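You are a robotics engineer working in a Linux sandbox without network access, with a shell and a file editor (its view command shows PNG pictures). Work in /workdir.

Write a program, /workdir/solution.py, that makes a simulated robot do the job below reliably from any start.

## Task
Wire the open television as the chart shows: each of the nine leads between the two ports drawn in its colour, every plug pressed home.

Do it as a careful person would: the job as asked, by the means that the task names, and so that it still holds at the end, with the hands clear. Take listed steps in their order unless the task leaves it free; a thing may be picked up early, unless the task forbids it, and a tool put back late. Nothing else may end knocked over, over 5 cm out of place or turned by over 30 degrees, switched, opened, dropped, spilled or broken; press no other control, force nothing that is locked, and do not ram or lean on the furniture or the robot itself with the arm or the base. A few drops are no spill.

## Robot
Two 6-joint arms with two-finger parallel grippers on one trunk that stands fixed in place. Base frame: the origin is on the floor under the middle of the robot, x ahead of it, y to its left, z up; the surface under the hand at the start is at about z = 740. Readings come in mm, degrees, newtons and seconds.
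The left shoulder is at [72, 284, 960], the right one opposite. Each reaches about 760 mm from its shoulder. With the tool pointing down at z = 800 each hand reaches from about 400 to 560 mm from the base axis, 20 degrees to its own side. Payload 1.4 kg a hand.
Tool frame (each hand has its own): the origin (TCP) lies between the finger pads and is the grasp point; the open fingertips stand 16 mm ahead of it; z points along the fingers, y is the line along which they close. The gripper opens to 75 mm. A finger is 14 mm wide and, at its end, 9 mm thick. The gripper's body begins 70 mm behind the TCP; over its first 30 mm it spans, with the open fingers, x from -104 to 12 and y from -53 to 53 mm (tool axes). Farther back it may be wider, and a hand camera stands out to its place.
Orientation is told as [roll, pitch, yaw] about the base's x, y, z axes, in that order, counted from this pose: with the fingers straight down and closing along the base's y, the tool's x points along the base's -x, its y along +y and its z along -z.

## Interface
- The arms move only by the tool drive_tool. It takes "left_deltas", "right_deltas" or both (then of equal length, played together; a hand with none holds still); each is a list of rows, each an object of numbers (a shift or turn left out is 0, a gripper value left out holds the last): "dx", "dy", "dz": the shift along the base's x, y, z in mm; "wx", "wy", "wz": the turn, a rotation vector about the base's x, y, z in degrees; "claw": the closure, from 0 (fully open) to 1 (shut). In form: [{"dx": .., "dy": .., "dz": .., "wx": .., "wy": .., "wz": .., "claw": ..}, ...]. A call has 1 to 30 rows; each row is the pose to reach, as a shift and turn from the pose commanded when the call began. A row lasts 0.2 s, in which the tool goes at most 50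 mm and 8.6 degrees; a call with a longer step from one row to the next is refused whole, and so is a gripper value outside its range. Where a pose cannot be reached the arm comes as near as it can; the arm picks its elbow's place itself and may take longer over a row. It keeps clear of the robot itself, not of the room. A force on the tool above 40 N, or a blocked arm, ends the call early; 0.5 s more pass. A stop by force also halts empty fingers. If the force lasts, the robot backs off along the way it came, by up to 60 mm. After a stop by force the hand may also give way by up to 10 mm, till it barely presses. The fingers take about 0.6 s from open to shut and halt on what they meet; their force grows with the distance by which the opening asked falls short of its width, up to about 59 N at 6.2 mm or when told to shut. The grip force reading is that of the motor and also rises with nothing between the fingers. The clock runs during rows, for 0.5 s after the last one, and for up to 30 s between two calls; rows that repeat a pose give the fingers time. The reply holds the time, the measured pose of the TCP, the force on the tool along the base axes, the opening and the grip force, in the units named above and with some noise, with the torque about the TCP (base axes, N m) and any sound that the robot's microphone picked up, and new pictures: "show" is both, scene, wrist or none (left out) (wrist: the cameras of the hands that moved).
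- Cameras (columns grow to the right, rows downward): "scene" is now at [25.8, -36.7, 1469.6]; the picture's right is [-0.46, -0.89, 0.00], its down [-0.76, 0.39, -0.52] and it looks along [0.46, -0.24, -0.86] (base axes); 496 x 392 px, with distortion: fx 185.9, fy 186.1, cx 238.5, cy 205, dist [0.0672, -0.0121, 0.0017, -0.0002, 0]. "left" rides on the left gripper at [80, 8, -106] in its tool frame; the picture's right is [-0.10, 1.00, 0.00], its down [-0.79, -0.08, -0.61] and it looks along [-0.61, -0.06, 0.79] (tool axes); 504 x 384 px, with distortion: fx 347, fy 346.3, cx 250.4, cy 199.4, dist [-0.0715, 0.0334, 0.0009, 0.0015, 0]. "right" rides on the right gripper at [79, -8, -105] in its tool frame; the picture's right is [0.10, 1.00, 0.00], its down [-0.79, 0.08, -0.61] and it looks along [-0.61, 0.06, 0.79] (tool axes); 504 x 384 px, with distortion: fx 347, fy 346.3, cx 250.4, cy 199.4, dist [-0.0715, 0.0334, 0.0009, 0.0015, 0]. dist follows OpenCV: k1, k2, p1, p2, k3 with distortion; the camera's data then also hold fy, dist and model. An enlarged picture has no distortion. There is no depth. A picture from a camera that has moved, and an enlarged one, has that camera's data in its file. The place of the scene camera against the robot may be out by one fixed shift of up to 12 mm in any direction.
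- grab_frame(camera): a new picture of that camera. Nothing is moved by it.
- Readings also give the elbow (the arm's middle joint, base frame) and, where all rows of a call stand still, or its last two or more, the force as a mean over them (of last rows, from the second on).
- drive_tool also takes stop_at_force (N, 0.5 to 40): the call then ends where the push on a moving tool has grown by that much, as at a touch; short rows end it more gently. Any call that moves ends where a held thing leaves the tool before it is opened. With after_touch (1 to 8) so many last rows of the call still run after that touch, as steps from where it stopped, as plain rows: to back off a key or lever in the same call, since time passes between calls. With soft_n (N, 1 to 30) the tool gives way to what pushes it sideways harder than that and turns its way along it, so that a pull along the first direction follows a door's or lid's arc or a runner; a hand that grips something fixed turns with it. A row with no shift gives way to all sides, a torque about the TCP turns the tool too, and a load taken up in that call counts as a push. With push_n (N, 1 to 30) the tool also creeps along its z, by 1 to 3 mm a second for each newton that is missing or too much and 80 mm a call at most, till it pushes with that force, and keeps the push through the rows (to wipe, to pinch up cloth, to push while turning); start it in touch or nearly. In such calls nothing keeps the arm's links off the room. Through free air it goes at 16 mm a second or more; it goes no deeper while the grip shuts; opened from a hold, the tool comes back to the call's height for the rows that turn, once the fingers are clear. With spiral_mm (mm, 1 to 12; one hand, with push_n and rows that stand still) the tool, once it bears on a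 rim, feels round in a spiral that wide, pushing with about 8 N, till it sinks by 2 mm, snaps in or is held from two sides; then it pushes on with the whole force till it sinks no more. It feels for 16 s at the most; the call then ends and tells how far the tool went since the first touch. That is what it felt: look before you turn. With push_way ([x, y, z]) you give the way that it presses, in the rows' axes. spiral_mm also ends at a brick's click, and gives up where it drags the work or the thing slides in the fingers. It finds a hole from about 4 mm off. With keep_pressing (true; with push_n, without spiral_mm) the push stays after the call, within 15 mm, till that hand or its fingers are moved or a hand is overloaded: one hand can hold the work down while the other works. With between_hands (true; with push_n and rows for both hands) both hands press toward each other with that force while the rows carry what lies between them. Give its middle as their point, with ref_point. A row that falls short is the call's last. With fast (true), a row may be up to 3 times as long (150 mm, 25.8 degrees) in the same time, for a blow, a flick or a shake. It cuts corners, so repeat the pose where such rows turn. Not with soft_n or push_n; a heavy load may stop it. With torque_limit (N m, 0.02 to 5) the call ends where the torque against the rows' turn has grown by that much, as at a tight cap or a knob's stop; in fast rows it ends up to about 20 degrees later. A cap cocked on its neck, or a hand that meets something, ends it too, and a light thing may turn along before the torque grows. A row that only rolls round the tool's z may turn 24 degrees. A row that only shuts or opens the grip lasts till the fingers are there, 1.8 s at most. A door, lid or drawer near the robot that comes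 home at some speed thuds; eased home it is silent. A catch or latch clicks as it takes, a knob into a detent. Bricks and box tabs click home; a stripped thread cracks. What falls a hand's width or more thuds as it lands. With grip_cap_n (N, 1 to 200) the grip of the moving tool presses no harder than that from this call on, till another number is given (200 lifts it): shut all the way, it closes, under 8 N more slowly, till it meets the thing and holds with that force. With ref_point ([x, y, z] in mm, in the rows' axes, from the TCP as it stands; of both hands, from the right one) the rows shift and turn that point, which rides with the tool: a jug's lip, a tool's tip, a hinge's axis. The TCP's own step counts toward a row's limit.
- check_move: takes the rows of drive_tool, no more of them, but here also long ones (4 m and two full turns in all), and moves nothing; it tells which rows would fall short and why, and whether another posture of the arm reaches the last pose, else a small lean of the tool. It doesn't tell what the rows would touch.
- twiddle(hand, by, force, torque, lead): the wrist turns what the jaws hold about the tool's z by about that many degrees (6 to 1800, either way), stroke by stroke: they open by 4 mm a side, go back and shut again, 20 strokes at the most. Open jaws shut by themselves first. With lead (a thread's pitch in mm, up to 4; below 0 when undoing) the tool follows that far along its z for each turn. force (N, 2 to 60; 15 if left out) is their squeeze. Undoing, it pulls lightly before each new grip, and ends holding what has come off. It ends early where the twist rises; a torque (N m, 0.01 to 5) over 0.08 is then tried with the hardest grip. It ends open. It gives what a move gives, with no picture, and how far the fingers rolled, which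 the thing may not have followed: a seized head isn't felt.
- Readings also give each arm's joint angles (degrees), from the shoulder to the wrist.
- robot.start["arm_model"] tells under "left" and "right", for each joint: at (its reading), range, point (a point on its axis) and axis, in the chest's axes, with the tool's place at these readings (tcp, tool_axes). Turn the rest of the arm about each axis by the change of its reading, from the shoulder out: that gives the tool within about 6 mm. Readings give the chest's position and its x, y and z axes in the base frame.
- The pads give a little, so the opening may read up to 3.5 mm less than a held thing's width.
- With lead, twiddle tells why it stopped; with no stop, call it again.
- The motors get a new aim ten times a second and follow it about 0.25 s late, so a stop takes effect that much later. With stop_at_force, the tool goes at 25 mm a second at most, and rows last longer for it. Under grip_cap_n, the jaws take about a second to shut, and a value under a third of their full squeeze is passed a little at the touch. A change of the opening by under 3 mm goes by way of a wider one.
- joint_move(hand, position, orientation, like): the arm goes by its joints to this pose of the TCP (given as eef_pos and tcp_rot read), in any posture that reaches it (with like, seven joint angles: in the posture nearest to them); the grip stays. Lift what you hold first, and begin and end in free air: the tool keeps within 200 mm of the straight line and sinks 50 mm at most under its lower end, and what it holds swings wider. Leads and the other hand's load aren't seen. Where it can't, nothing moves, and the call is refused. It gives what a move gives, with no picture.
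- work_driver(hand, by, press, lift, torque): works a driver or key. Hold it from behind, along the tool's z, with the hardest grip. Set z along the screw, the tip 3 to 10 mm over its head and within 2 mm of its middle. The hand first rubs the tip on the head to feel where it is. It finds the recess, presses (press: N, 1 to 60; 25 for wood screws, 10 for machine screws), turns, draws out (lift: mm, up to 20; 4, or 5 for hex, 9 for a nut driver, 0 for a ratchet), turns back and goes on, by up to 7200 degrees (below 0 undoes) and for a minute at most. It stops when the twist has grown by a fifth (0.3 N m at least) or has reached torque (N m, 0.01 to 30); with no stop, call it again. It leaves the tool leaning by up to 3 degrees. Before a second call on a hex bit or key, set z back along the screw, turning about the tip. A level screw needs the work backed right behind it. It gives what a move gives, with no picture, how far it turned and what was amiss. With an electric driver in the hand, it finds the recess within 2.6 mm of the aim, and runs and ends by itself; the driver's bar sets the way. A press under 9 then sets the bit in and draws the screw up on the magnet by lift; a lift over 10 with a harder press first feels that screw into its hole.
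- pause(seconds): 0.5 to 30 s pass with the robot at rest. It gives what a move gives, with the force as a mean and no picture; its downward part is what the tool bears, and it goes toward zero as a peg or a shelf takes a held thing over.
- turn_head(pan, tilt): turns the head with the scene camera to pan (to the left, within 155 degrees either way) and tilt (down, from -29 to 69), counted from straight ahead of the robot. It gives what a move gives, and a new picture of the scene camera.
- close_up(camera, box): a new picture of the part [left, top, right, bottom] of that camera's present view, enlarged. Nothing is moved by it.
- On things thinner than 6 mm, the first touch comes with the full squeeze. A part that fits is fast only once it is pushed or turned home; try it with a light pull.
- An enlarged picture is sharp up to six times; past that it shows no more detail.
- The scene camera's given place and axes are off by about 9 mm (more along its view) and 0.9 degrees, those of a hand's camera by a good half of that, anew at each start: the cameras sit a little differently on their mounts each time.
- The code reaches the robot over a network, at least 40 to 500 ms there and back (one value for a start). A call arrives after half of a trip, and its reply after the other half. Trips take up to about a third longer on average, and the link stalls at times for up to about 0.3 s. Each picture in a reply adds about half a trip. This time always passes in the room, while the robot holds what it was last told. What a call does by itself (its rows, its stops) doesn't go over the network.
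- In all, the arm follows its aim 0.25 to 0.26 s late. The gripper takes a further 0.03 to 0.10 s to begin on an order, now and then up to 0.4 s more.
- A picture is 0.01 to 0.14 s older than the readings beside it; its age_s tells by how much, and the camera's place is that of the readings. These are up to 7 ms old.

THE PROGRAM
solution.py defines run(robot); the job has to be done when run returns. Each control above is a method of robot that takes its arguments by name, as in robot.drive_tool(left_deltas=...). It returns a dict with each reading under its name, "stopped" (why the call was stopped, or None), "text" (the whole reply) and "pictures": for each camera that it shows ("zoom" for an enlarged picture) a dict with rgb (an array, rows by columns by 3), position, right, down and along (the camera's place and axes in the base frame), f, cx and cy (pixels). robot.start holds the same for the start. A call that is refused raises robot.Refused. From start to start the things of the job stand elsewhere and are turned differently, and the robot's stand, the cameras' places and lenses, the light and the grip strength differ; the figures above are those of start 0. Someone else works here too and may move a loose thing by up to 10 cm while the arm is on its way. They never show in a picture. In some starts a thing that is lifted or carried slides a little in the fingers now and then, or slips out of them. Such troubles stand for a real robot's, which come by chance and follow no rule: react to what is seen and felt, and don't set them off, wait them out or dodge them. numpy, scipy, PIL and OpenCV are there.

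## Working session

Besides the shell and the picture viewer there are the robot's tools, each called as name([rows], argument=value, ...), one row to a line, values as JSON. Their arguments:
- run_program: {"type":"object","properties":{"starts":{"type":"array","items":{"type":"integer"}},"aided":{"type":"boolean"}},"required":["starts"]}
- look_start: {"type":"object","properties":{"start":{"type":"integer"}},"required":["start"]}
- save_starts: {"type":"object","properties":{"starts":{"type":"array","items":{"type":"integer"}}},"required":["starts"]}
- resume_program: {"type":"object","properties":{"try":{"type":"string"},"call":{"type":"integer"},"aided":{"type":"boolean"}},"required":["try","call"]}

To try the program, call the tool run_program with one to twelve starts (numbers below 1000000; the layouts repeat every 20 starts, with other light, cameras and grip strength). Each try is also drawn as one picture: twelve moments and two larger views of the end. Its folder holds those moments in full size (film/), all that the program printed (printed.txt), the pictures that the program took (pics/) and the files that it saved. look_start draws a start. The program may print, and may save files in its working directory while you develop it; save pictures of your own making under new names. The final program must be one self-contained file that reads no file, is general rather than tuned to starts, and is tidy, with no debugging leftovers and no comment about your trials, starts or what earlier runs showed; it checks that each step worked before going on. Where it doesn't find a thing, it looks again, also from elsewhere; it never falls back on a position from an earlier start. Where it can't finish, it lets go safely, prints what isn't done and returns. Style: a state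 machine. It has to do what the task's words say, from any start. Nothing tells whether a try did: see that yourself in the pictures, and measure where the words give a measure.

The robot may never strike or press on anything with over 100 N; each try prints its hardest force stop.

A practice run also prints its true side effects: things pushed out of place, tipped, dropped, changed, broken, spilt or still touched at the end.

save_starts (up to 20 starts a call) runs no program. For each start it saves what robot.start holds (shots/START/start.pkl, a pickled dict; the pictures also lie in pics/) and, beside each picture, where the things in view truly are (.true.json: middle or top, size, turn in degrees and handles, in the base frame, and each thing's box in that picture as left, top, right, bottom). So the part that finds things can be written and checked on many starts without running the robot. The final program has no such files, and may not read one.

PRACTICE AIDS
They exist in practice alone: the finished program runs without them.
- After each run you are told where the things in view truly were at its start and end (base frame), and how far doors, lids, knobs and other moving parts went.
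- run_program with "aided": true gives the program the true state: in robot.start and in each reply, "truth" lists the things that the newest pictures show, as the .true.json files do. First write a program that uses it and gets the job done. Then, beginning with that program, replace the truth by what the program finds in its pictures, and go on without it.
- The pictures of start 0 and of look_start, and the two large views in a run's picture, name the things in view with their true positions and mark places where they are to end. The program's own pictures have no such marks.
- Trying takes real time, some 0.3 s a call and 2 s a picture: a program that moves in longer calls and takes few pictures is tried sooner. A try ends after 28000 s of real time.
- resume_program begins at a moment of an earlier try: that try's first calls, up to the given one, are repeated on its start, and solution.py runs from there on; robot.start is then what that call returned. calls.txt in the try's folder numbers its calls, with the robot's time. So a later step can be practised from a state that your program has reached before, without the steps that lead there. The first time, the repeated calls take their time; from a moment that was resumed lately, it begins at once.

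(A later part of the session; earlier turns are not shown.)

```bash
cd /workdir/dev; cat p3_plug.py p4_hand.py p5_arm.py
```

```text
# ---------------------------------------------------------------- leads and their plugs
# A plug's frame: the origin at the tip of its tongue, z the way it goes in, y along its width.

TONGUE, PLUG_LENGTH, PLUG_THICKNESS, CABLE = 7.5, 24.2, 9.0, 202.0
BODY = np.array([0, 0, -16.0])  # the middle of a plug's body
COLOURS = {
    "yellow": (230, 200, 33), "blue": (52, 91, 197), "brown": (118, 68, 46),
    "green": (50, 155, 66), "white": (232, 230, 222), "pink": (229, 113, 159),
    "purple": (127, 61, 177), "red": (204, 49, 42), "orange": (233, 116, 33),
}
CELL = 1.5  # the size of a cell in the maps on which leads are sought


class Lead:
    """A lead and its two sockets, the nearer one first."""

    def __init__(self, colour, sockets):
        self.colour, self.width = colour, SOCKETS[sockets[0], 2]
        self.sockets = sorted(sockets, key=lambda socket: SOCKETS[socket, :2] @ [1, -0.01])
        self.seated, self.setbacks = [], 0


def chroma(log):
    return log - np.mean(log, axis=-1, keepdims=True)


def hue_of(colour):
    """The direction in log colour in which a lead stands out."""
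    return np.array(WHITE) if colour == "white" else unit(chroma(np.log(np.array(COLOURS[colour]) + 12.0)))


def unlikeness(log, colour):
    """How far log colours are from a lead's colour, in light, shade or glare."""
    least = np.inf
    for gain, glare in lattice(0.8 ** np.arange(-1, 6), [0, 25, 55]):
        shade = np.log(np.minimum(gain * (np.array(COLOURS[colour]) + glare), 255) + 12).astype(np.float32)
        least = np.minimum(least, norm(log - shade) + 0.08 * abs(np.log(gain / 0.8)) + glare * (1.5 - gain) / 500)
    return least


def likeness(log, colour):
    """How much each point of a log colour image looks like a lead of this colour, from 0 to 1."""
    if colour == "white":
        light = np.uint8(np.clip(40 * log.mean(-1), 0, 255))
        brighter = (light.astype(np.float32) - cv2.medianBlur(light, 41)) / 40
        return np.float32(np.clip(brighter / 0.16 - 0.3, 0, 1) * np.clip(2 - norm(chroma(log)) / 0.15, 0, 1))
    own = unlikeness(log, colour)
    rival = np.min([unlikeness(log, other) for other in COLOURS if other != colour], 0)
    return np.float32(np.clip(0.5 + (rival - own) / 0.25, 0, 1) * np.clip((0.75 - own) / 0.3, 0, 1))


def plug_pose(tip, yaw, tilt):
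    """A plug's pose. At a tilt of 0 it points down, at -90 along the heading yaw."""
    return pose(tip, rz(yaw) @ ry(tilt) @ DOWN)


def spot_plugs(like, grid, width, count):
    """The likeliest plugs on a map of likeness, whose cells lie at the grid's points: score and pose."""
    u, v = np.meshgrid(span(39, CELL), span(39, CELL), indexing="ij")

    def mean_over(part):
        return cv2.filter2D(like, -1, np.float32(part / part.sum()), borderType=cv2.BORDER_CONSTANT)

    yaws, scores = np.arange(0, 360, 10), []
    for yaw in yaws:
        along, across, _ = np.tensordot(rz(-yaw), [u, v, 0 * u], 1)
        body = mean_over((abs(along) < 8) & (abs(across) < width / 2))
        cable = mean_over((along < -13) & (along > -36) & (abs(across) < 2))
        beside = (along < 10) & (along > -36) & (abs(abs(across) - np.where(along > -12, width / 2 + 7, 8)) < 2.5)
        around = mean_over(beside | (abs(along - 22) < 3) & (abs(across) < width / 2 + 3))
        scores.append(np.minimum(body, 0.45 + cable) + 0.3 * np.minimum(cable, body) - 1.5 * around)
    best, turned, found = np.max(scores, 0), np.argmax(scores, 0), []
    for _ in range(count):
        at = np.unravel_index(best.argmax(), best.shape)
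        found.append((best[at], plug_pose(grid[at], yaws[turned[at]], -90) @ pose(-BODY)))
        best[norm(grid - grid[at]) < 25] = -1
    return found


def cheapest_ways(cost, ends):
    """The cells on the cheapest way over a map from each of these cells to each earlier one."""
    index = np.arange(cost.size).reshape(cost.shape)
    links = [(index[1:], index[:-1], 1), (index[:, 1:], index[:, :-1], 1),
             (index[1:, 1:], index[:-1, :-1], 1.41), (index[1:, :-1], index[:-1, 1:], 1.41)]
    a, b, length = np.hstack([[one.ravel(), other.ravel(), np.full(one.size, step)] for one, other, step in links])
    a, b = a.astype(int), b.astype(int)
    graph = coo_matrix((length * (cost.flat[a] + cost.flat[b]), (a, b)), (cost.size, cost.size)).tocsr()
    before = dijkstra(graph, False, ends, return_predecessors=True)[1]
    for i in range(len(ends)):
        for j in range(i):
            way = [ends[j]]
            while way[-1] != ends[i]:
                way.append(before[i, way[-1]])
            yield i, j, np.array(way)


def find_lead(pic, lead, low, high):
    """Seeks a lead that lies on the bench or the set, between two corners. Gives a score and its two plugs' poses."""
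    xs, ys = np.arange(low[0], high[0], CELL), np.arange(low[1], high[1], CELL)
    points = lattice(xs, ys, [TRAY_Z + PLUG_THICKNESS / 2])
    grid = points.reshape(len(xs), len(ys), 3)
    uv = pic.project(grid)
    like = likeness(sample(pic.log, uv), lead.colour) * pic.shows(uv)
    scores, plugs = zip(*spot_plugs(like, grid, lead.width, 8))
    ends = [norm(points - apply(plug, [0, 0, -PLUG_LENGTH])).argmin() for plug in plugs]
    best = -np.inf, None
    for i, j, way in cheapest_ways(1.25 - like, ends):
        length = norm(np.diff(points[np.r_[way[::8], way[-1]]], axis=0)).sum()
        slack = length - norm(points[way[0]] - points[way[-1]])
        score = (scores[i] + scores[j]) / 2 + like.flat[way].mean() - abs(length - CABLE) / 60 - min(slack / 100, 0.5)
        if score > best[0]:
            best = score, [come_to_rest(pic, plug) for plug in (plugs[i], plugs[j])]
    return best


def come_to_rest(pic, plug):
    """The pose of a lying plug, moved along the camera's ray onto the set if that is where the ray comes down."""
    tip = pic.on_plane(pic.project(plug[:3, 3]), np.eye(4), BOARD_Z + PLUG_THICKNESS / 2)[0]
    return pose(tip, plug[:3, :3]) if top_of(FLOORS, tip) > TRAY_Z else plug


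def seated_plug(socket):
    return plug_pose(mouth(socket) - TONGUE * UP, 0, 0)


def stands_in(pic, lead, socket):
    """How much the place of a seated plug's upper half has the lead's colour, from 0 to 1."""
    middle = mouth(socket) + 13 * UP
    grid = (middle + lattice(span(40, 1), span(40, 1), [0])).reshape(81, 81, 3)
    like = likeness(sample(pic.log, pic.project(grid)), lead.colour)
    return float(cv2.blur(like, (int(lead.width) - 2, 9))[38:43, 38:43].max())


def slab(x, y, z, bevel=0.0):
    """The corners of a level rectangle about the z axis, with its corners cut off."""
    return np.vstack([lattice([-x, x], [bevel - y, y - bevel], [z]), lattice([bevel - x, x - bevel], [-y, y], [z])])


def plug_parts(width):
    """The corners of a plug's body, collar and tongue."""
    x, y = PLUG_THICKNESS / 2, width / 2
    body = np.vstack([slab(x - 0.8, y - 0.8, -7.5), slab(x, y, -8.3, 0.8), slab(x, y, -23.4, 0.8), slab(x - 0.8, y - 0.8, -24.2)])
    collar = np.vstack([slab(x + 0.35, y + 0.35, -21.2, 0.3), slab(x + 0.35, y + 0.35, -23.0, 0.3)])
    tongue = np.vstack([slab(2.32, y - 1.28, -7.5), slab(2.32, y - 1.28, -1.35), slab(1.47, y - 2.13, 0)])
    return body, collar, tongue


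def plug_edges(pic, T, lead, gap=1.0):
    """The outline of a plug and the edge of its rear face, as the picture's camera sees them at the pose T."""
    eye = apply(inv(T), pic.eye)
    parts = plug_parts(lead.width)
    pixels = [pic.project(apply(T, part)).astype(np.float32) for part in parts]
    rings = [cv2.convexHull(uv, returnPoints=False)[:, 0] for uv in pixels]
    from_behind = eye[2] < -TONGUE
    covers = ([1] if from_behind else [1, 2], [0], [0] if from_behind else [])
    hue, rows = hue_of(lead.colour), []
    for k, (part, ring) in enumerate(zip(parts, rings)):
        for a, b in zip(part[ring], part[np.roll(ring, -1)]):
            count = int(norm(b - a) / gap - 0.2)
            out = unit(np.cross(b - a, a - eye))
            out = out * np.sign(out @ (a - part.mean(0)))
            for point in a + np.outer(np.arange(count) + 0.5, b - a) / max(count, 1):
                uv = pic.project(apply(T, point))
                within = [cv2.pointPolygonTest(pixels[j][rings[j]], tuple(uv), False) > 0 for j in range(3)]
                if any(within[j] for j in covers[k]) or (point[2] < -20 and abs(point[1]) < 2.5):
                    continue
                step = hue if k < 2 else -hue * within[0]
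                if lead.colour == "white" and (k == 2 or within[2]):
                    step = np.zeros(3)
                rows.append(np.r_[point, unit(b - a), out, step])
    if eye[2] < -PLUG_LENGTH - 20 and abs(eye[0]) > 20:
        for y in np.arange(1.2 - lead.width / 2, lead.width / 2 - 1, gap):
            rows.append(np.r_[np.sign(eye[0]) * 4.1, y, -23.8, 0, 1, 0, 0, 0, -1, 0, 0, 0])
    return np.array(rows)


def fit_plug(pics, lead, guesses, shifts, spread):
    """Tries each pose at each shift in pictures from one place, and refines the best. Gives the pose and its fit (0 to 1)."""
    scale = pics[0].f[0] / norm(guesses[0][:3, 3] - pics[0].eye)

    def evidence(T, shifts, gap):
        edges = plug_edges(pics[0], T, lead, gap)
        return gap * np.mean([score_shifts(pic, T, edges, shifts, max(0.5 * gap * scale, 1.2), 0.2, 0.3) for pic in pics], 0)

    ranked = []
    for T in guesses:
        score = evidence(T, shifts, 1.5)
        ranked.append((score.max(), pose(shifts[score.argmax()]) @ T))
    fits = []
    for _, start in sorted(ranked, key=lambda item: -item[0])[:4]:
        T = start
        for reach in (1.2, 0.7, 0.35):
            edges = plug_edges(pics[0], T, lead)
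            T, share = fit_edges(pics, edges, T, spread, [max(round(reach * scale), 2)] * 2, BODY, start, 0.04)
        fits.append((evidence(T, np.zeros((1, 3)), 0.5)[0], T, share))
    return max(fits, key=lambda fit: fit[0])[1:]


# ---------------------------------------------------------------- the hand and the arm's reach

DOWN = np.diag([-1.0, 1.0, -1.0])  # the tool's axes with the fingers straight down
SIDES = {"left": 1, "right": -1}
OPENING = 75.0
FINGERTIP = 16.0
FINGER = np.array([  # the corners of a finger as it shows, in the tool frame, y counted from its inner face
    (6.75, 0, 13.2), (6.75, 2.25, 13.2), (7.2, 6.7, -13.7), (7.9, 21.4, -50.6), (-7.3, 0, 13.2), (-44.3, 0, -38.1),
    (-7.3, 2.25, 13.2), (6.4, 23, -60), (6.4, 0, -60), (-60, 0, -60), (-60, 10, -60), (7.2, 0, -13.7),
])
PALM = lattice([-104, 14], [-62, 62], [-100, -60])
HAND_BALLS = np.array([(0, 0, 8, 8), (81, 8, -117, 24), (-3, 48, -42, 20), (-3, -48, -42, 20), (-71, 0, -54, 62)], float)
PLATE_MIDDLE, PLATE_HALF = np.array([50, 0, 830]), np.array([110, 432, 20])
JOINT_LOW = np.array([-148, -88, 13.8, -88, 2, -118.0])
JOINT_HIGH = np.array([173, 118, 175, 88, 178, 118.0])


def finger(side, opening):
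    return (FINGER + [0, opening / 2, 0]) * [1, side, 1]


def finger_edges(opening):
    edges = Edges()
    for side in (-1, 1):
        tip, outer, knee, shoulder, back, rear = finger(side, opening)[:6]
        edges.line(outer, knee, (0, side, 0), BLACK, 3, 1.5)
        edges.line(knee, knee + 0.75 * (shoulder - knee), (0, side, 0), BLACK, 4, 3)
        edges.line(tip, outer, (1, 0, 1), BLACK, 0.55)
        edges.line(back, back + 0.6 * (rear - back), (0, -side, 0), BLACK, 5, 2)
    return edges.done()


def find_mount(pic, tool, opening):
    """The hand camera's pose in the tool frame, from where the open fingers show in its picture."""
    edges = finger_edges(opening)
    shifts = lattice(span(16, 1), span(10, 1), span(17, 1))
    best = shifts[score_shifts(pic, tool, edges, shifts @ tool[:3, :3].T, 1.5).argmax()]
    T, share = fit_edges([pic], edges, tool @ pose(best), leeway((4, 4, 4), (0.4, 0.4, 0.4)), (3, 2, 2), edges[:, :3].mean(0))
    return inv(T) @ pic.T, share


def joints_for(hand, T):
    """The six joint angles that give the tool this pose in the base frame, or None."""
    s, R = SIDES[hand], T[:3, :3]
    wrist = T[:3, 3] - 166.3 * R[:, 2] - 44 * R[:, 0] - [60, 300 * s, 960]
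    yaw = heading(wrist)
    z = rz(-yaw) @ R[:, 2]
    pitch, lean = np.degrees(np.arctan2(-z[0], -z[2])), np.degrees(np.arcsin(np.clip(z[1], -1, 1)))
    roll = heading((rx(-lean) @ ry(-pitch) @ rz(-yaw) @ R @ DOWN)[:, 0])
    joint = rz(-yaw) @ wrist + ry(pitch) @ [0, 0, 74] - [20, 0, 0]
    upper, fore = 264, np.hypot(245, 60)
    cosine = (joint @ joint - upper ** 2 - fore ** 2) / (2 * upper * fore)
    if abs(cosine) > 1:
        return None
    bend = np.arccos(cosine)
    shoulder = np.degrees(np.arctan2(joint[0], joint[2]) - np.arctan2(fore * np.sin(bend), upper + fore * cosine))
    elbow = np.degrees(bend + np.arctan2(60, 245))
    return np.array([-s * yaw, shoulder, elbow, pitch - shoulder - elbow + 180, 90 + s * lean, s * roll])


def joint_margin(hand, T):
    """How many degrees the joint nearest to its end has left at this pose."""
    q = joints_for(hand, T)
    return -90.0 if q is None else float(np.minimum(q - JOINT_LOW, JOINT_HIGH - q).min())


def pose_at(hand, q):
    """The tool's pose in the base frame at these joint angles."""
    s = SIDES[hand]
    yaw, pitch = rz(-s * q[0]), ry(q[1] + q[2] + q[3] - 180)
    R = yaw @ pitch @ rx(s * (q[4] - 90)) @ rz(s * q[5]) @ DOWN
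    wrist = [20, 0, 0] + ry(q[1]) @ ([0, 0, 264] + ry(q[2]) @ [-60, 0, 245]) - pitch @ [0, 0, 74]
    return pose(yaw @ wrist + [60, 300 * s, 960] + 166.3 * R[:, 2] + 44 * R[:, 0], R)


def clearance(hand, T):
    """How far the hand keeps from the robot's own base plate and from the foot of its arm."""
    centres = apply(T, HAND_BALLS[:, :3] * [1, SIDES[hand], 1])
    plate = norm(np.maximum(abs(centres - PLATE_MIDDLE) - PLATE_HALF, 0))
    foot = np.hypot(np.maximum(norm(abs(centres[:, :2] - [60, 0]) - [0, 300]) - 58, 0), np.maximum(centres[:, 2] - 1000, 0))
    return float((np.minimum(plate, foot) - HAND_BALLS[:, 3]).min())


def limbs(hand, T):
    """Balls (place and radius) that cover the hand and the arm at this pose in the base frame, all but the fingertips."""
    s, q = SIDES[hand], joints_for(hand, T)
    balls = [np.c_[apply(T, HAND_BALLS[1:, :3] * [1, s, 1]), HAND_BALLS[1:, 3]]]
    if q is not None:
        frame = pose([60, 300 * s, 960], rz(-s * q[0]))
        elbow = [20, 0, 0] + ry(q[1]) @ [0, 0, 264]
        joint = elbow + ry(q[1] + q[2]) @ [-60, 0, 245]
        chain = [*apply(frame, [[20, 0, 0], elbow, joint]), apply(T, [-44, 0, -166]), apply(T, [-44, 0, -100])]
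        balls += [np.c_[np.linspace(a, b, int(norm(b - a) / 45) + 2), np.full(int(norm(b - a) / 45) + 2, 48)] for a, b in zip(chain, chain[1:])]
    return np.vstack(balls)


def apart(left, right):
    """How far the two arms keep from each other at these poses in the base frame."""
    a, b = limbs("left", left), limbs("right", right)
    return float((norm(a[:, None, :3] - b[:, :3]) - a[:, None, 3] - b[:, 3]).min())


# ---------------------------------------------------------------- moving and looking

DEAD_BAND = np.array([0.25, -0.45, 0.45, -0.35, 0.32, 0.32])  # how far friction holds each joint off its aim
STIFFNESS = np.array([1.4, 1.4, 1.4, 0.175, 0.175, 0.175])  # of the joints, in N m a degree
FELL_SHORT = re.compile(r"(\w+) hand out of reach.*?row (\d+).*?short by ([\d.]+) mm and ([\d.]+) deg")
SHAKE = np.array([2.6, -2.3, 2.0, -1.7, 1.4, -1.1, 0.8, -0.5, 0.2, 0])


class Setback(Exception):
    """A step that didn't work."""


def box_round(pic, points, most=6.0):
    """The part of a picture, in its proportions, that holds these points."""
    uv = pic.project(points)
    low, high = uv.min(0), uv.max(0)
    half = pic.size / 2 * np.clip(((high - low) / pic.size).max(), 1 / most, 1)
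    centre = np.clip((low + high) / 2, half, pic.size - half)
    return np.r_[centre - half, centre + half]


class Rig:
    """The robot, its latest readings, and the pose of its base in the set's frame."""

    def __init__(self, robot):
        self.robot, self.reply, self.base = robot, robot.start, np.eye(4)
        self.camera = Picture(self.reply["pictures"]["scene"])
        self.left, self.right = Arm(self, "left"), Arm(self, "right")
        self.sounds = Counter()

    def call(self, control, **arguments):
        try:
            reply = getattr(self.robot, control)(**arguments)
        except self.robot.Refused as refusal:
            raise Setback(f"{control} was refused ({refusal})") from refusal
        if "clock" in reply:
            self.reply = reply
        for sounds in re.findall(r"heard:(.*)", reply["text"]):
            self.sounds.update(re.findall(r"\w+", sounds))
        return reply

    def picture(self, camera, box=None):
        """A new picture, enlarged if a box is given, with its camera as the robot reads it."""
        if box is None:
            return Picture(self.call("grab_frame", camera=camera)["pictures"][camera])
        return Picture(self.call("close_up", camera=camera, box=[int(round(v)) for v in box])["pictures"]["zoom"])

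    def turn_head(self, pan, tilt):
        self.camera = Picture(self.call("turn_head", pan=pan, tilt=tilt)["pictures"]["scene"])

    def look(self, points=None):
        """A picture of the head's camera in the set's frame, enlarged round the points if any are given."""
        pic = self.picture("scene", None if points is None else box_round(self.camera, apply(inv(self.base), points)))
        pic.T = self.base @ pic.T
        return pic

    def tracks(self, goals, pace):
        """For each arm the rows that lead through its poses, in step with the other's and so many mm long at most."""
        tracks = {arm: [arm.aim] for arm in goals}
        for poses in zip(*goals.values()):
            legs = [arm.between(tracks[arm][-1], arm.as_read(T)) for arm, T in zip(goals, poses)]
            steps = [inv(leg(k)) @ leg(k + 0.1) for leg in legs for k in np.arange(10) / 10]
            count = int(10 * max(max(norm(T[:3, 3]) / pace, norm(turn_of(T[:3, :3])) / 7.5) for T in steps)) + 1
            for arm, leg in zip(goals, legs):
                tracks[arm] += [leg(k / count) for k in range(1, count + 1)]
        return {arm: track[1:] for arm, track in tracks.items()}

    def follow(self, tracks, opening=None):
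        """Commands one row for each pose, given as the arm reads it."""
        for first in range(0, max(map(len, tracks.values())), 30):
            batches = {arm: track[first:first + 30] for arm, track in tracks.items()}
            reply = self.call("drive_tool", **{f"{arm.name}_deltas": arm.rows(batch, opening) for arm, batch in batches.items()})
            short = FELL_SHORT.search(reply["text"])
            for arm, batch in batches.items():
                arm.aim = batch[int(short[2]) - 1] if short else batch[-1]
                if reply["stopped"] or short and short[1] == arm.name and (float(short[3]) > 5 or float(short[4]) > 3):
                    arm.aim = arm.read()
                log("  drive", arm, len(batch), None, reply)
            if reply["stopped"]:
                raise Setback(f"a move was stopped ({reply['stopped']})")
            if short and any(norm((arm.aim - track[-1])[:3, 3]) > 25 for arm, track in tracks.items()):
                raise Setback("a pose was out of reach")
            if short:
                return

    def move(self, goals, pace=40.0):
        self.follow(self.tracks(goals, pace))


class Arm:
    """One arm. Its poses are in the set's frame: the readings, corrected by what its camera saw last."""

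    def __init__(self, rig, name):
        self.rig, self.name = rig, name
        self.shift, self.tilt = np.zeros(3), np.eye(3)
        self.aim = self.read()
        self.held = None  # the pose of the plug between the fingers, in the tool frame
        self.camera = Picture(rig.reply["pictures"][name])
        self.told_mount = inv(self.read()) @ self.camera.T
        self.mount, self.mount_share = find_mount(self.camera, self.read(), self.get("grip_width"))

    def get(self, reading):
        return np.array(self.rig.reply[f"{self.name}_{reading}"], float)

    def read(self):
        return pose(self.get("eef_pos"), Rotation.from_euler("xyz", self.get("tcp_rot"), degrees=True).as_matrix() @ DOWN)

    def corrected(self, read):
        return self.rig.base @ pose(read[:3, 3] + self.shift, self.tilt @ read[:3, :3])

    def as_read(self, T):
        T = inv(self.rig.base) @ T
        return pose(T[:3, 3] - self.shift, self.tilt.T @ T[:3, :3])

    def tool(self):
        return self.corrected(self.read())

    def plug(self):
        return self.tool() @ self.held

    def holds(self):
        return self.held is not None and self.get("grip_width") > 2.5

    def look(self, points=None):
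        """A picture of the hand's camera, enlarged round the points if any are given, with the hand masked."""
        self.camera.T = self.tool() @ self.mount
        pic = self.rig.picture(self.name, None if points is None else box_round(self.camera, points))
        tool = self.corrected(pic.T @ inv(self.told_mount))
        pic.T = tool @ self.mount
        for side in (-1, 1):
            pic.hide(apply(tool, finger(side, self.get("grip_width"))), int(pic.f[0] / 170))
        pic.hide(apply(tool, PALM))
        return pic

    def correct(self, motion):
        """Takes it that the tool's true pose is this motion of the one believed so far."""
        true, read = inv(self.rig.base) @ motion @ self.tool(), self.read()
        self.shift, self.tilt = true[:3, 3] - read[:3, 3], true[:3, :3] @ read[:3, :3].T

    def sight_set(self, near=False):
        """Corrects the readings by a picture of the set; `near` if they were so corrected close by. Tells whether it fitted."""
        pic = self.look()
        if self.held is not None:
            pic.hide(apply(self.plug(), plug_parts(18)[0]), 2)
        for reach in (0, 20, 70, 130) if near else (20, 70, 130):
            T, share = locate_set(pic, np.eye(4), reach, leeway((20, 20, 15), (4, 4, 5)))
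            log("sight", self.name, reach, show(inv(self.tool()) @ inv(T) @ self.tool()), round(share, 2))
            if share > 0.55:
                self.correct(inv(T))
                return True
        return False

    def room(self, T):
        """How well the arm reaches a pose: below zero it is too near a joint's end or the robot's own body."""
        T = self.as_read(T)
        return min(joint_margin(self.name, T) - 4, (clearance(self.name, T) - 10) / 2)

    def eased(self, T):
        """The pose, leant away from the arm's foot or toward it as little as it takes to be within reach."""
        out = unit((T[:3, 3] - apply(self.rig.base, [60, 300 * SIDES[self.name], 0])) * [1, 1, 0])
        leant = [pose(T[:3, 3], turn(a * np.cross(out, UP)) @ T[:3, :3]) for a in sorted(range(-30, 61, 5), key=abs)]
        return max(leant, key=lambda T: min(self.room(T), 3))

    def pressing(self, T, point, force):
        """The aim with which a point of the tool, resting at the pose T, presses straight down with a force."""
        q = joints_for(self.name, self.as_read(T))
        if q is None:
            return lifted(T, -2 * force)
        drops = [apply(self.corrected(pose_at(self.name, q + d)), point)[2] - apply(T, point)[2] for d in 0.01 * np.eye(6)]
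        return self.corrected(pose_at(self.name, q - np.degrees(drops) * force / 10 / STIFFNESS))

    def rows(self, track, opening):
        steps = [np.r_[T[:3, 3] - self.aim[:3, 3], turn_of(T[:3, :3] @ self.aim[:3, :3].T)] for T in track]
        rows = [dict(zip(("dx", "dy", "dz", "wx", "wy", "wz"), map(float, step))) for step in steps]
        if opening is not None:
            rows[0]["claw"] = 1 - float(opening) / OPENING
        return rows

    def follow(self, track, opening=None):
        self.rig.follow({self: track}, opening)

    def between(self, start, goal):
        """The way from one pose as read to another with all joints turning evenly, as a function of 0 to 1."""
        a, b = joints_for(self.name, start), joints_for(self.name, goal)
        if a is None or b is None:
            return lambda k: blend(start, goal, k)
        b = np.clip(b, JOINT_LOW + 1, JOINT_HIGH - 1)
        return lambda k: pose_at(self.name, (1 - k) * a + k * b)

    def track(self, goals, pace):
        return self.rig.tracks({self: goals}, pace)[self]

    def move(self, *goals, pace=40.0, opening=None):
        self.follow(self.track(goals, pace), opening)

    def shaken(self, read, strength):
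        q = joints_for(self.name, read)
        return read if q is None else pose_at(self.name, q + strength * DEAD_BAND)

    def shake_to(self, goal, pace=20.0, opening=None):
        """Goes to a pose and works the joints' friction off by a dying shake."""
        track = self.track([goal], pace)
        self.follow(track + [self.shaken(track[-1], s) for s in SHAKE], opening)

    def settle(self, goal, tolerance=1.0, tries=3, pace=20.0, opening=None):
        """Goes to a pose in free air, and learns by how much the arm hangs off its aim there."""
        for _ in range(tries):
            self.shake_to(goal, pace, opening)
            miss = self.read()[:3, 3] - self.aim[:3, 3]
            self.aim = pose(miss * (1 if norm(miss) > 2.5 else 0.5)) @ self.aim
            spin = turn_of(self.read()[:3, :3] @ self.aim[:3, :3].T)
            self.aim[:3, :3] = turn(spin * (1 if norm(spin) > 1 else 0.5)) @ self.aim[:3, :3]
            if norm(miss) < tolerance:
                break

    def wiggle(self, poses):
        """Goes slowly through the poses, shaking the joints so that their friction doesn't lead the tool astray."""
        track = [self.as_read(T) for T in poses]
        self.follow([self.shaken(T, (-1) ** k) for k, T in enumerate(track)] + track[-1:])

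    def grip(self, opening):
        self.follow([self.aim], opening)
        return float(self.get("grip_width"))
```

```bash
cd /workdir/dev; cat p6_work.py p7_job.py p8_dbg.py e31.py
```

```text
# ---------------------------------------------------------------- handling plugs
# The right hand holds a plug by its tongue, across the fingers; the left holds it by its body, along them.

PAD = np.array([0.0, 0.0, 12.5])  # where between the fingers a plug is held
GRIP_POINT = np.array([0.0, 0.0, -18.0])  # where on a plug the left hand holds it
BY_TONGUE = pose([0, 0, 11], ry(-90))
REAR = np.array([0.0, 0.0, -PLUG_LENGTH])
TIP_CORNERS = lattice([-7.3, 7.3], [0], [FINGERTIP])
SPOT = np.array([70.0, -72.0, CHASSIS[4]])  # a free place on the chassis, where a plug is stood on its tip
LIFT = [(205, 60), (175, 120), (120, 185), (70, 235), (60, 275)]  # distance and height of the cable's held end
ARCH = [(53, 197, 15), (75, 182, 15), (112, 150, 15), (138, 105, 20)]  # the same, and the cable's rise there
AIMS = [(0, 0), (0, 0), (1.3, 0), (-1.3, 0), (0, 0.9), (0, -0.9), (0, 0)]  # how far beside a slot's middle each try aims
PRESS = 14.0


def held_at(angle, grip=PAD):
    """A plug's pose in the left hand. At an angle of 0 it points along the fingers; above 0, toward the camera's side."""
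    return pose(grip, ry(angle)) @ pose(-GRIP_POINT)


def angle_of(held):
    return np.degrees(np.arctan2(held[0, 2], held[2, 2]))


def upright(held, socket, height):
    """The tool's pose that holds the plug straight down with its tip so high over a socket."""
    return pose(mouth(socket) + height * UP, DOWN) @ inv(held)


def round_plug(plug, reach):
    return apply(plug, lattice([0], [-reach - 13, reach + 13], [-PLUG_LENGTH - reach, reach]))


def turned(plug, about, rolls=(0,), tilts=(0,), twists=(0,)):
    """The plug's pose, turned about one of its points and its x, y and z axes in each of these ways."""
    return [plug @ nudge(np.r_[0, 0, 0, spin], about) for spin in lattice(rolls, tilts, twists)]


def ray_to(pic, plug):
    """The direction in which the picture's camera sees a plug, in the plug's axes."""
    return unit(BODY - apply(inv(plug), pic.eye))


def land(arm, goal, point, tolerance):
    """Lowers the tool to a pose, anew if the joints' friction has led a point of it aside by more than the tolerance."""
    for again in (True, True, False):
        arm.shake_to(goal, 4)
        miss = (apply(arm.tool(), point) - apply(goal, point)) * [1, 1, 0]
        log("   land", apply(arm.tool(), point) - apply(goal, point))
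        if not again or (abs(miss[:2]) < tolerance).all():
            return
        arm.aim = pose(0.4 * miss @ arm.rig.base[:3, :3]) @ arm.aim
        arm.move(lifted(goal, 4))


def tongue_grasp(arm, plug):
    """The tool's pose for taking a lying plug by its tongue, with the fingertips on the floor."""
    def leant(lean):
        T = plug_pose(apply(plug, [0, 0, 0.3]), heading(plug[:3, 2]), lean) @ pose(-PAD)
        return lifted(T, plug[2, 3] - PLUG_THICKNESS / 2 - apply(T, TIP_CORNERS)[:, 2].min())

    return max(map(leant, range(0, -30, -5)), key=lambda T: min(arm.room(T), arm.room(lifted(T, 50)), 2))


def pick_up(arm, lead, plug):
    """Takes a lying plug by its tongue. Gives the pose in which it lay."""
    grasp = tongue_grasp(arm, plug)
    arm.move(arm.eased(lifted(grasp, 130)), lifted(grasp, 55), opening=60)
    for reach, levels, swing, height in ((30, (-8, 0, 8), 18, 18), (6, (0,), 6, 9), (3, (0,), 6, None)):
        pic = arm.look(round_plug(plug, reach))
        shifts = lattice(span(reach, 1.5), span(reach, 1.5), levels)
        plug, share = fit_plug([pic], lead, turned(plug, BODY, rolls=span(swing, 6)), shifts, leeway((10, 10, 10), (3, 3, 3)))
        dbg_keep(arm, pic, "lying", lead, plug, share)
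        if share < 0.4:
            raise Setback("its plug isn't where it was seen")
        plug = plug_pose(plug[:3, 3], heading(plug[:3, 2]), -90)
        grasp = tongue_grasp(arm, plug)
        if height:
            arm.settle(lifted(grasp, height), 1.2, 2, opening=lead.width + 5)
    land(arm, lifted(grasp, -2), PAD, 1.0)
    if abs(arm.grip(0) - (lead.width - 4.2)) > 1.5:
        raise Setback("the fingers missed its tongue")
    held = inv(arm.tool()) @ plug
    log("picked", held[:3, 3], angle_of(held))
    arm.held = pose([held[0, 3], 0, 12.0], ry(angle_of(held)))
    return plug


def trailing(arm, other, yaw, distance, height, rise=0):
    """The tool's pose that holds its plug this far and high from a point, with the cable rising toward that point."""
    return plug_pose(other + rz(yaw) @ [distance, 0, height], yaw, rise - 90) @ pose(-REAR) @ inv(arm.held)


def way_up(arm, plug, other):
    """The tool's poses that lift a lead by a plug without dragging it, till its plug at the other point hangs free."""
    length = apply(plug, REAR) - other
    way = [trailing(arm, other, heading(length), min(distance, norm(length)), height) for distance, height in LIFT]
    return [arm.eased(T) for T in (lifted(arm.tool(), 20), *way)]


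def over_spot(arm, distance, height, rise):
    return max((trailing(arm, SPOT, yaw, distance, height, rise) for yaw in range(-90, -40, 5)), key=lambda T: min(arm.room(T), 2))


def stand_plug(arm, lead):
    """Lowers the hanging plug onto the spot and bends the cable aside in an arch, so that it stands on its tip."""
    arm.move(arm.eased(over_spot(arm, 53, 260, 15)), pace=25)
    arm.sight_set()
    measure_held(arm, lead, [view_held(arm)], 2, span(40, 8), 1.0)
    arm.settle(over_spot(arm, 53, 225, 15), 2, 2)
    arm.move(*[over_spot(arm, *step) for step in ARCH], pace=10)


def close_in(arm, lead, plug, hold, floor=None):
    """Comes at a plug, looking at it on the way, till it is at the pose `hold` between the open fingers.

    Its tip may stand on a floor. Gives its pose in the tool frame.
    """
    for distance, reach, wide in ((50, 24, 20), (22, 5, 8), (8, 3, 0), (0, 3, 0)):
        goal = backed(plug @ inv(hold), distance)
        if arm.room(goal) < -5:
            raise Setback("its plug is out of reach")
        arm.settle(goal, 1.5 if distance else 1.0, 2, 20 if distance else 5, opening=lead.width + 24)
        pic = arm.look(round_plug(plug, reach))
        shifts = lattice(span(reach, reach / 13), span(reach, reach / 13), [0])
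        if floor is None:
            shifts = shifts @ pic.T[:3, :3].T
        guesses = turned(plug, np.zeros(3), span(wide / 2, 10), span(wide, 9), span(wide, 20))
        found, share = fit_plug([pic], lead, guesses, shifts, leeway((6, 6, 6), (4, 6, 6), ray_to(pic, plug), 1.0))
        if floor is not None:
            ray = found[:3, 3] - pic.eye
            found = pose(ray * (floor + 0.3 - found[2, 3]) / ray[2]) @ found
        dbg_keep(arm, pic, "close", lead, found, share, plug)
        if share < 0.5:
            raise Setback("its plug isn't where it should be")
        plug = found
    return inv(arm.tool()) @ plug


def take_body(arm, lead, plug, angle, floor=None):
    held = close_in(arm, lead, plug, held_at(angle), floor)
    if abs(arm.grip(0) - (lead.width - 1.4)) > 1.2:
        raise Setback("the fingers missed its plug")
    arm.held = held_at(angle_of(held), apply(held, GRIP_POINT) * [1, 0, 1])


def take_tongue(arm, lead, plug):
    held = close_in(arm, lead, plug, BY_TONGUE)
    if abs(arm.grip(0) - (lead.width - 3.5)) > 2.5:
        raise Setback("the fingers missed its tongue")
    arm.held = pose(held[:3, 3] * [1, 0, 1], ry(angle_of(held)))


def view_held(arm):
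    """An enlarged picture of the held plug, in the tool frame."""
    pic = arm.look(round_plug(arm.plug(), 8))
    pic.T = arm.mount
    return pic


def measure_held(arm, lead, pics, slide, angles, depth, play=3.0):
    """Fits the held plug to pictures in the tool frame; it may have slid and turned by so much. Gives how well it fits."""
    ray = ray_to(pics[0], arm.held)
    across = arm.held[:3, :3] @ unit(np.cross(ray, [0, 1, 0]))
    shifts = np.array([a * across + [0, b, 0] for a in span(slide, 0.25) for b in span(1.5, 0.5)])
    spread = leeway((2, 1, 2), (0.7, play, 0.7), ray, depth)
    held, share = fit_plug(pics, lead, turned(arm.held, apply(inv(arm.held), PAD), tilts=angles), shifts, spread)
    dbg_keep(arm, pics[-1], "held", lead, held, share, arm.held)
    if share > 0.35:
        arm.held = held
    return share


def check_hold(arm, lead, pics):
    """Measures the held plug anew: near where it was, and farther off if it doesn't fit there."""
    if measure_held(arm, lead, pics, 3, span(4, 4), 0.7) < 0.55:
        measure_held(arm, lead, pics, 7, span(28, 4), 1.0)


def sight_mouth(arm, lead, socket):
    """Corrects the readings and the held plug's pose by an enlarged picture of the plug over its slot."""
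    pic = arm.look(np.vstack([mouth(socket) + lattice([-7, 7], [-13, 13], [0]), round_plug(arm.plug(), 3)]))
    in_hand = copy.deepcopy(pic)
    in_hand.T = arm.mount
    measure_held(arm, lead, [in_hand], 2.5, [0], 0.0, 0.3)
    for part in plug_parts(lead.width):
        pic.hide(apply(arm.plug(), part), 5)
    edges, ray = slot_edges(SOCKETS[[socket]], 0.5), unit(mouth(socket) - pic.eye)
    shifts = lattice(span(5, 0.25), span(5, 0.25), [0]) @ pic.T[:3, :3].T
    shifts -= np.outer(shifts @ ray, ray)
    start = pose(shifts[score_shifts(pic, np.eye(4), edges, shifts, 6, 1.0).argmax()])
    T, share = fit_edges([pic], edges, start, leeway((3, 3, 3), (0, 0, 0), ray), (8, 5, 4), mouth(socket), floor=0.1)
    dbg_keep(arm, pic, "slot", lead, T, share, arm.plug(), socket)
    if share > 0.45:
        arm.correct(inv(T))
    return share > 0.45


def room_at(arm, held, socket):
    """How well an arm that holds a plug like this can work at a socket."""
    seated = upright(held, socket, -TONGUE)
    return min(map(arm.room, [upright(held, socket, 18), seated, arm.pressing(seated, held[:3, 3], PRESS)]))


def best_angle(arm, socket, liked):
    """The angle to hold a plug at for a socket, with some play to both sides."""
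    def worth(angle):
        return min(3, *(room_at(arm, held_at(angle + play), socket) for play in (-5, 5))) - abs(angle - liked) / 15

    return max(range(0, 46, 3), key=worth)


def press(arm, forces, resting):
    """Presses the held plug straight down from the pose in which it rests."""
    arm.move(*[arm.pressing(lifted(resting, -min(force / 2, TONGUE)), arm.held[:3, 3], force) for force in forces])
    log("   press", forces[-1], arm.plug()[2, 3], arm.rig.sounds["snap"])


def plug_in(arm, lead, socket):
    """Brings the held plug from over a socket home into it, which a snap tells."""
    sounds, depth = arm.rig.sounds, 1.0
    for aside in AIMS:
        snaps = sounds["snap"]
        arm.settle(upright(arm.held, socket, 4), 0.8, 2)
        if not sight_mouth(arm, lead, socket):
            arm.settle(upright(arm.held, socket, 9), 2, 1)
            arm.sight_set(near=True)
            sight_mouth(arm, lead, socket)
            arm.settle(upright(arm.held, socket, 4), 0.8, 2)
        land(arm, pose([*aside, 0]) @ upright(arm.held, socket, -depth), arm.held[:3, 3], (0.9, 0.6))
        resting = arm.corrected(arm.aim)
        press(arm, [1, 2, 3, 3], resting)
        touched = arm.plug()[2, 3]
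        press(arm, [5, 7, 9, 11, PRESS, PRESS, PRESS], resting)
        if sounds["snap"] == snaps and arm.plug()[2, 3] < touched - 2:
            press(arm, [17, 20, 22, 22, 22], resting)
        if sounds["snap"] > snaps:
            return
        press(arm, [8, 3, 2], resting)
        ray = unit(arm.plug()[:3, 3] - (arm.tool() @ arm.mount)[:3, 3])
        arm.held = inv(arm.tool()) @ pose(np.clip(-touched / ray[2], -5, 5) * ray) @ arm.plug()
        log("   MISS touched", touched, "now", arm.plug()[:3, 3] - mouth(socket))
        dbg_look(arm, "miss", lead, socket)
        arm.move(upright(arm.held, socket, 9), pace=10)
        check_hold(arm, lead, [view_held(arm)])
        if room_at(arm, arm.held, socket) < -3:
            break
        depth = 0.6
    raise Setback("its plug didn't go in")


def withdraw(arm, lead, rise=60):
    """Opens the fingers a little and draws them back."""
    arm.grip(lead.width + 16)
    arm.held, clear = None, backed(arm.tool(), 25)
    arm.move(clear, pace=20)
    dbg_seated(arm, lead)
    arm.move(arm.eased(lifted(clear, rise)), pace=20)


def let_go(arm, lead):
    """Takes the load off a seated plug and lets go of it."""
    arm.wiggle([blend(arm.corrected(arm.aim), lifted(arm.tool(), -1), k) for k in (0.4, 0.7, 1, 1, 1)])
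    withdraw(arm, lead)


def meeting(left, right, anchor, holds, busy=None):
    """The pose at which the hands pass a plug, within a cable's reach of a point.

    holds: the plug's pose in the left and in the right hand. busy: a pose of the left hand to keep clear of.
    """
    liked, weights = np.array([-60, -25, 0, 0, 100, 80]), np.array([0.025, 0.05, 0.1, 0.06, 0.03, 0.03])
    choices = lattice(range(-90, 0, 15), range(-55, -10, 10), range(-30, 31, 15), range(-45, 46, 15), [100, 125, 150], [80, 110])
    costs, best = abs(choices - liked) @ weights, (-np.inf, None)
    for cost, (yaw, tilt, roll, twist, distance, height) in sorted(zip(costs, choices), key=lambda item: item[0]):
        if 7 - cost < best[0]:
            break
        plug = pose(anchor + rz(yaw) @ [distance, 0, height], rz(yaw) @ rx(roll) @ ry(tilt) @ rz(twist) @ DOWN)
        tools = [plug @ inv(hold) for hold in holds]
        room = min(7, right.room(tools[1]))
        if room - cost > best[0]:
            room = min(room, left.room(tools[0]), left.room(backed(tools[0], 50)), right.room(backed(tools[1], 50)) + 3,
                       7 if busy is None else apart(left.as_read(busy), right.as_read(tools[1])) / 3)
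            if room - cost > best[0]:
                best = room - cost, plug
                _dbg = (yaw, tilt, roll, twist, distance, height), room
    log("meeting", np.array(_dbg[0]), *_dbg[1:])
    return best[1]


# ---------------------------------------------------------------- the job

PARKED = {"left": pose([100, 580, 1000], DOWN), "right": pose([100, -600, 1000], DOWN)}
VIEWS = [(0, 60), (-20, 52), (20, 52)]  # the head's pan and tilt
TRAY = np.array([(-90, -560, TRAY_Z), (330, -100, TRAY_Z)])
BENCH = np.array([(-160, -680, TRAY_Z), (400, 340, TRAY_Z)])
PATIENCE = 3  # so many setbacks with one lead, and the others come first
GIVE_UP = 6


class Job:
    """The state machine. Each state is a method that gives the next one; a setback leads to `recover`."""

    def __init__(self, robot):
        self.rig = Rig(robot)
        self.left, self.right = self.rig.left, self.rig.right
        self.leads, self.lead = [], None
        self.plugs = self.way_up = self.meeting = None

    def run(self):
        state = self.survey
        while state is not None:
            log("STATE", state.__name__, self.lead and self.lead.colour, self.rig.reply["clock"])
            try:
                state = state()
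            except Setback as setback:
                log("SETBACK", state.__name__, setback)
                dbg_over(self.rig)
                state = self.after(setback)

    def after(self, setback):
        if self.lead is None or self.lead.setbacks > GIVE_UP + 2:
            print(f"Stopping: {setback}.")
            self.report()
            return None

        self.lead.setbacks += 1
        return self.recover

    def park(self):
        ends = {arm: arm.corrected(PARKED[arm.name]) for arm in (self.left, self.right)}
        if any(norm((arm.tool() - T)[:3, 3]) > 50 for arm, T in ends.items()):
            self.rig.move({arm: [T] for arm, T in ends.items()})

    def views(self):
        """Turns the head to one view after another, and yields at each from which the set is found."""
        for pan, tilt in VIEWS:
            self.rig.turn_head(pan, tilt)
            T, share = find_set(self.rig.camera)
            log("set", pan, show(T), share)
            if share > 0.4:
                self.rig.base = inv(T)
                yield

    def survey(self):
        self.left.move(pose([300, 250, 1000], DOWN))
        self.park()
        for _ in self.views():
            chart = find_chart(self.rig.look())
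            pairs = read_chart(self.rig.look(apply(chart, SET_CORNERS * 1.2)), chart)
            if pairs:
                self.leads = [Lead(colour, sockets) for colour, sockets in pairs.items()]
                self.leads.sort(key=lambda lead: -mouth(lead.sockets[0]) @ [0.7, 1, 0])
                dbg_choose(self)
                return self.choose
        raise Setback("the set or its chart isn't to be seen")

    def choose(self):
        """Checks which plugs stand in their ports, and takes on the next lead."""
        self.park()
        for _ in self.views():
            pic = self.rig.look(SET_CORNERS)
            pic.T = inv(locate_set(pic, np.eye(4), 0, leeway((5, 5, 4), (1, 1, 2)))[0]) @ pic.T
            dbg_stands(self, pic)
            break
        waiting = [lead for lead in self.leads if len(lead.seated) < 2 and lead.setbacks < GIVE_UP]
        self.lead = min(waiting, key=lambda lead: lead.setbacks // PATIENCE, default=None)
        if self.lead is None:
            return self.finish
        return self.unplug if self.lead.seated else self.find

    def find(self):
        arm = self.right
        for _ in self.views():
            for low, high in (TRAY, BENCH):
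                pic = self.rig.look(lattice(*zip(low, high)))
                if high[1] < 0:
                    pic.hide(SET_CORNERS)
                score, plugs = find_lead(pic, self.lead, low - 40, high + 40)
                log("found", round(score, 2), [np.r_[plug[:3, 3], heading(plug[:3, 2])] for plug in plugs])
                if score > 1.0:
                    self.plugs = sorted(plugs, key=lambda plug: -arm.room(tongue_grasp(arm, plug)))
                    return self.pick
        raise Setback("it isn't to be seen")

    def pick(self):
        arm, (plug, other) = self.right, self.plugs
        arm.move(arm.eased(pose([100, -150, 200], DOWN)), arm.eased(pose([80, -70, 150], DOWN)), opening=70)
        arm.sight_set()
        length = plug[:3, 3] - other[:3, 3]
        if norm(length) > CABLE + 35:
            plug = plug_pose(plug[:3, 3], heading(length), -90)
        plug = pick_up(arm, self.lead, plug)
        self.way_up = [arm.tool(), *way_up(arm, plug, plug[:3, 3] - length)]
        arm.move(*self.way_up[1:], pace=25)
        return self.stand

    def stand(self):
        stand_plug(self.right, self.lead)
        dbg_truth(self.rig, self.lead, "standing")
        return self.take

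    def come_over(self, goal):
        """Brings the open left hand from high above to 55 mm behind a pose, and corrects it by looks at the set."""
        arm = self.left
        arm.move(arm.eased(pose([40, 150, 200], DOWN)), arm.eased(lifted(goal, 140)), opening=50)
        seen = arm.sight_set()
        arm.move(backed(goal, 55), pace=25)
        if not arm.sight_set(near=seen) and not seen:
            raise Setback("the left hand doesn't see the set")

    def take(self):
        plug, angle = plug_pose(SPOT - [6, 0, 0], -90, -10), best_angle(self.left, self.lead.sockets[0], 15)
        log("angle", angle)
        self.come_over(plug @ inv(held_at(angle)))
        take_body(self.left, self.lead, plug, angle, SPOT[2])
        return self.carry

    def plan_meeting(self):
        left, right, (first, second) = self.left, self.right, self.lead.sockets
        holds = held_at(best_angle(left, second, 25)), right.held
        self.meeting = meeting(left, right, mouth(first), holds, None if left.held is None else upright(left.held, first, 0))

    def carry(self):
        left, right, lead = self.left, self.right, self.lead
        views = [view_held(left)]
        self.rig.move({arm: [lifted(arm.tool(), 30)] for arm in (left, right)}, 15)
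        check_hold(left, lead, [*views, view_held(left)])
        if room_at(left, left.held, lead.sockets[0]) < -2:
            raise Setback("its plug sits badly in the hand")
        self.plan_meeting()
        starts = {arm: lifted(arm.tool(), 70) for arm in (left, right)}
        ends = {left: upright(left.held, lead.sockets[0], 25), right: self.meeting @ inv(right.held)}
        highs = {left: lifted(ends[left], 55), right: lifted(ends[right], 35)}
        self.rig.move({arm: [*(arm.eased(blend(starts[arm], highs[arm], k)) for k in (0, 0.5, 1)), ends[arm]] for arm in ends}, 20)
        return self.insert

    def insert(self):
        arm, lead, sounds = self.left, self.lead, self.rig.sounds
        socket = lead.sockets[len(lead.seated)]
        views = [view_held(arm)]
        for height in (17, 10):
            arm.settle(upright(arm.held, socket, height), 2, 1)
            arm.sight_set(near=height < 15)
        check_hold(arm, lead, [*views, view_held(arm)])
        plug_in(arm, lead, socket)
        pops = sounds["pop"]
        lead.seated.append(socket)
        log("SEATED", lead.colour, socket)
        let_go(arm, lead)
        if sounds["pop"] > pops:
            lead.seated.remove(socket)
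            raise Setback("its plug came out again")
        if len(lead.seated) == 1:
            return self.hand_over
        arm.move(arm.eased(lifted(arm.tool(), 90)))
        return self.choose

    def hand_over(self):
        left, right, lead = self.left, self.right, self.lead
        angle = best_angle(left, lead.sockets[1], 25)
        left.move(left.eased(backed(self.meeting @ inv(held_at(angle)), 90)), opening=60)
        left.sight_set()
        right.sight_set()
        measure_held(right, lead, [view_held(right)], 2, span(24, 8), 1.0)
        take_body(left, lead, right.plug(), angle)
        check_hold(left, lead, [view_held(left)])
        right.grip(40)
        right.held = None
        right.move(backed(right.tool(), 30), right.eased(lifted(backed(right.tool(), 90), 30)), pace=15)
        right.move(right.eased(pose([100, -220, 200], DOWN)))
        end = upright(left.held, lead.sockets[1], 25)
        left.move(*[left.eased(blend(left.tool(), lifted(end, 45), k)) for k in (0.5, 1)], end, pace=20)
        return self.insert

    def unplug(self):
        """Pulls out the one seated plug of a lead whose other plug was lost, to begin anew."""
        arm, lead = self.left, self.lead
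        socket = lead.seated[0]
        angle = best_angle(arm, socket, 15)
        self.come_over(upright(held_at(angle), socket, -TONGUE))
        take_body(arm, lead, seated_plug(socket), angle, -TONGUE)
        arm.move(lifted(arm.tool(), 40), pace=4)
        lead.seated.clear()
        return self.give

    def give(self):
        """Passes the left hand's plug to the right hand."""
        left, right, lead = self.left, self.right, self.lead
        anchor = mouth(lead.seated[0]) if lead.seated else np.array([40, 40, 130])
        left.move(left.eased(pose(UP * (anchor[2] + 90 - left.plug()[2, 3])) @ left.tool()), pace=20)
        check_hold(left, lead, [view_held(left)])
        plug = meeting(left, right, anchor, (left.held, BY_TONGUE))
        left.settle(plug @ inv(left.held), 2, 1)
        left.sight_set()
        right.move(right.eased(pose([100, -220, 220], DOWN)), right.eased(backed(plug @ inv(BY_TONGUE), 90)), opening=60)
        right.sight_set()
        take_tongue(right, lead, left.plug())
        return self.resume

    def recover(self):
        """Draws back each hand that holds nothing, and goes on from what is still held."""
        left, right, lead = self.left, self.right, self.lead
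        for arm in (left, right):
            if not arm.holds() and arm.tool()[2, 3] < 190:
                withdraw(arm, lead, 120)
            elif not arm.holds():
                arm.held = None
        if lead.setbacks >= GIVE_UP:
            return self.give_up
        return self.resume if right.holds() else self.give if left.holds() else self.choose

    def resume(self):
        """Goes on with the lead in the right hand alone."""
        left, right, lead = self.left, self.right, self.lead
        if left.holds():
            withdraw(left, lead)
        if lead.seated:
            self.plan_meeting()
            right.move(self.meeting @ inv(right.held), pace=15)
            return self.hand_over
        left.move(left.eased(lifted(left.tool(), 30)), left.eased(pose([40, 250, 220], DOWN)))
        right.move(right.eased(pose(UP * (290 - right.tool()[2, 3])) @ right.tool()), pace=20)
        return self.stand

    def give_up(self):
        """Lays the lead down, where it lay if it can, and lets go of it."""
        left, right, lead = self.left, self.right, self.lead
        if left.holds():
            withdraw(left, lead, 120)
        if right.holds():
            if not lead.seated and self.way_up:
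                right.move(right.eased(pose(UP * (290 - right.tool()[2, 3])) @ right.tool()), *self.way_up[::-1], pace=20)
            withdraw(right, lead, 120)
        return self.choose

    def finish(self):
        dbg_over(self.rig)
        self.report()

    def report(self):
        for lead in self.leads:
            if len(lead.seated) < 2:
                print(f"Not done: the {lead.colour} lead has {len(lead.seated)} of its 2 plugs in.")
        if not self.leads:
            print("Not done: no lead is wired.")
        elif all(len(lead.seated) == 2 for lead in self.leads):
            print("All leads are wired.")


def run(robot):
    Job(robot).run()
_call=Rig.call
def call(self,control,**k):
    _N[0]+=1;r=_call(self,control,**k)
    if 'truth' in r: _TRUTH[0]=r['truth']
    return r
Rig.call=call
def ONLY(seed):
    sets=[('pink','blue'),('brown','purple'),('white','yellow'),('red','orange'),('blue','green'),('brown','white')]
    return sets[seed%6]
```

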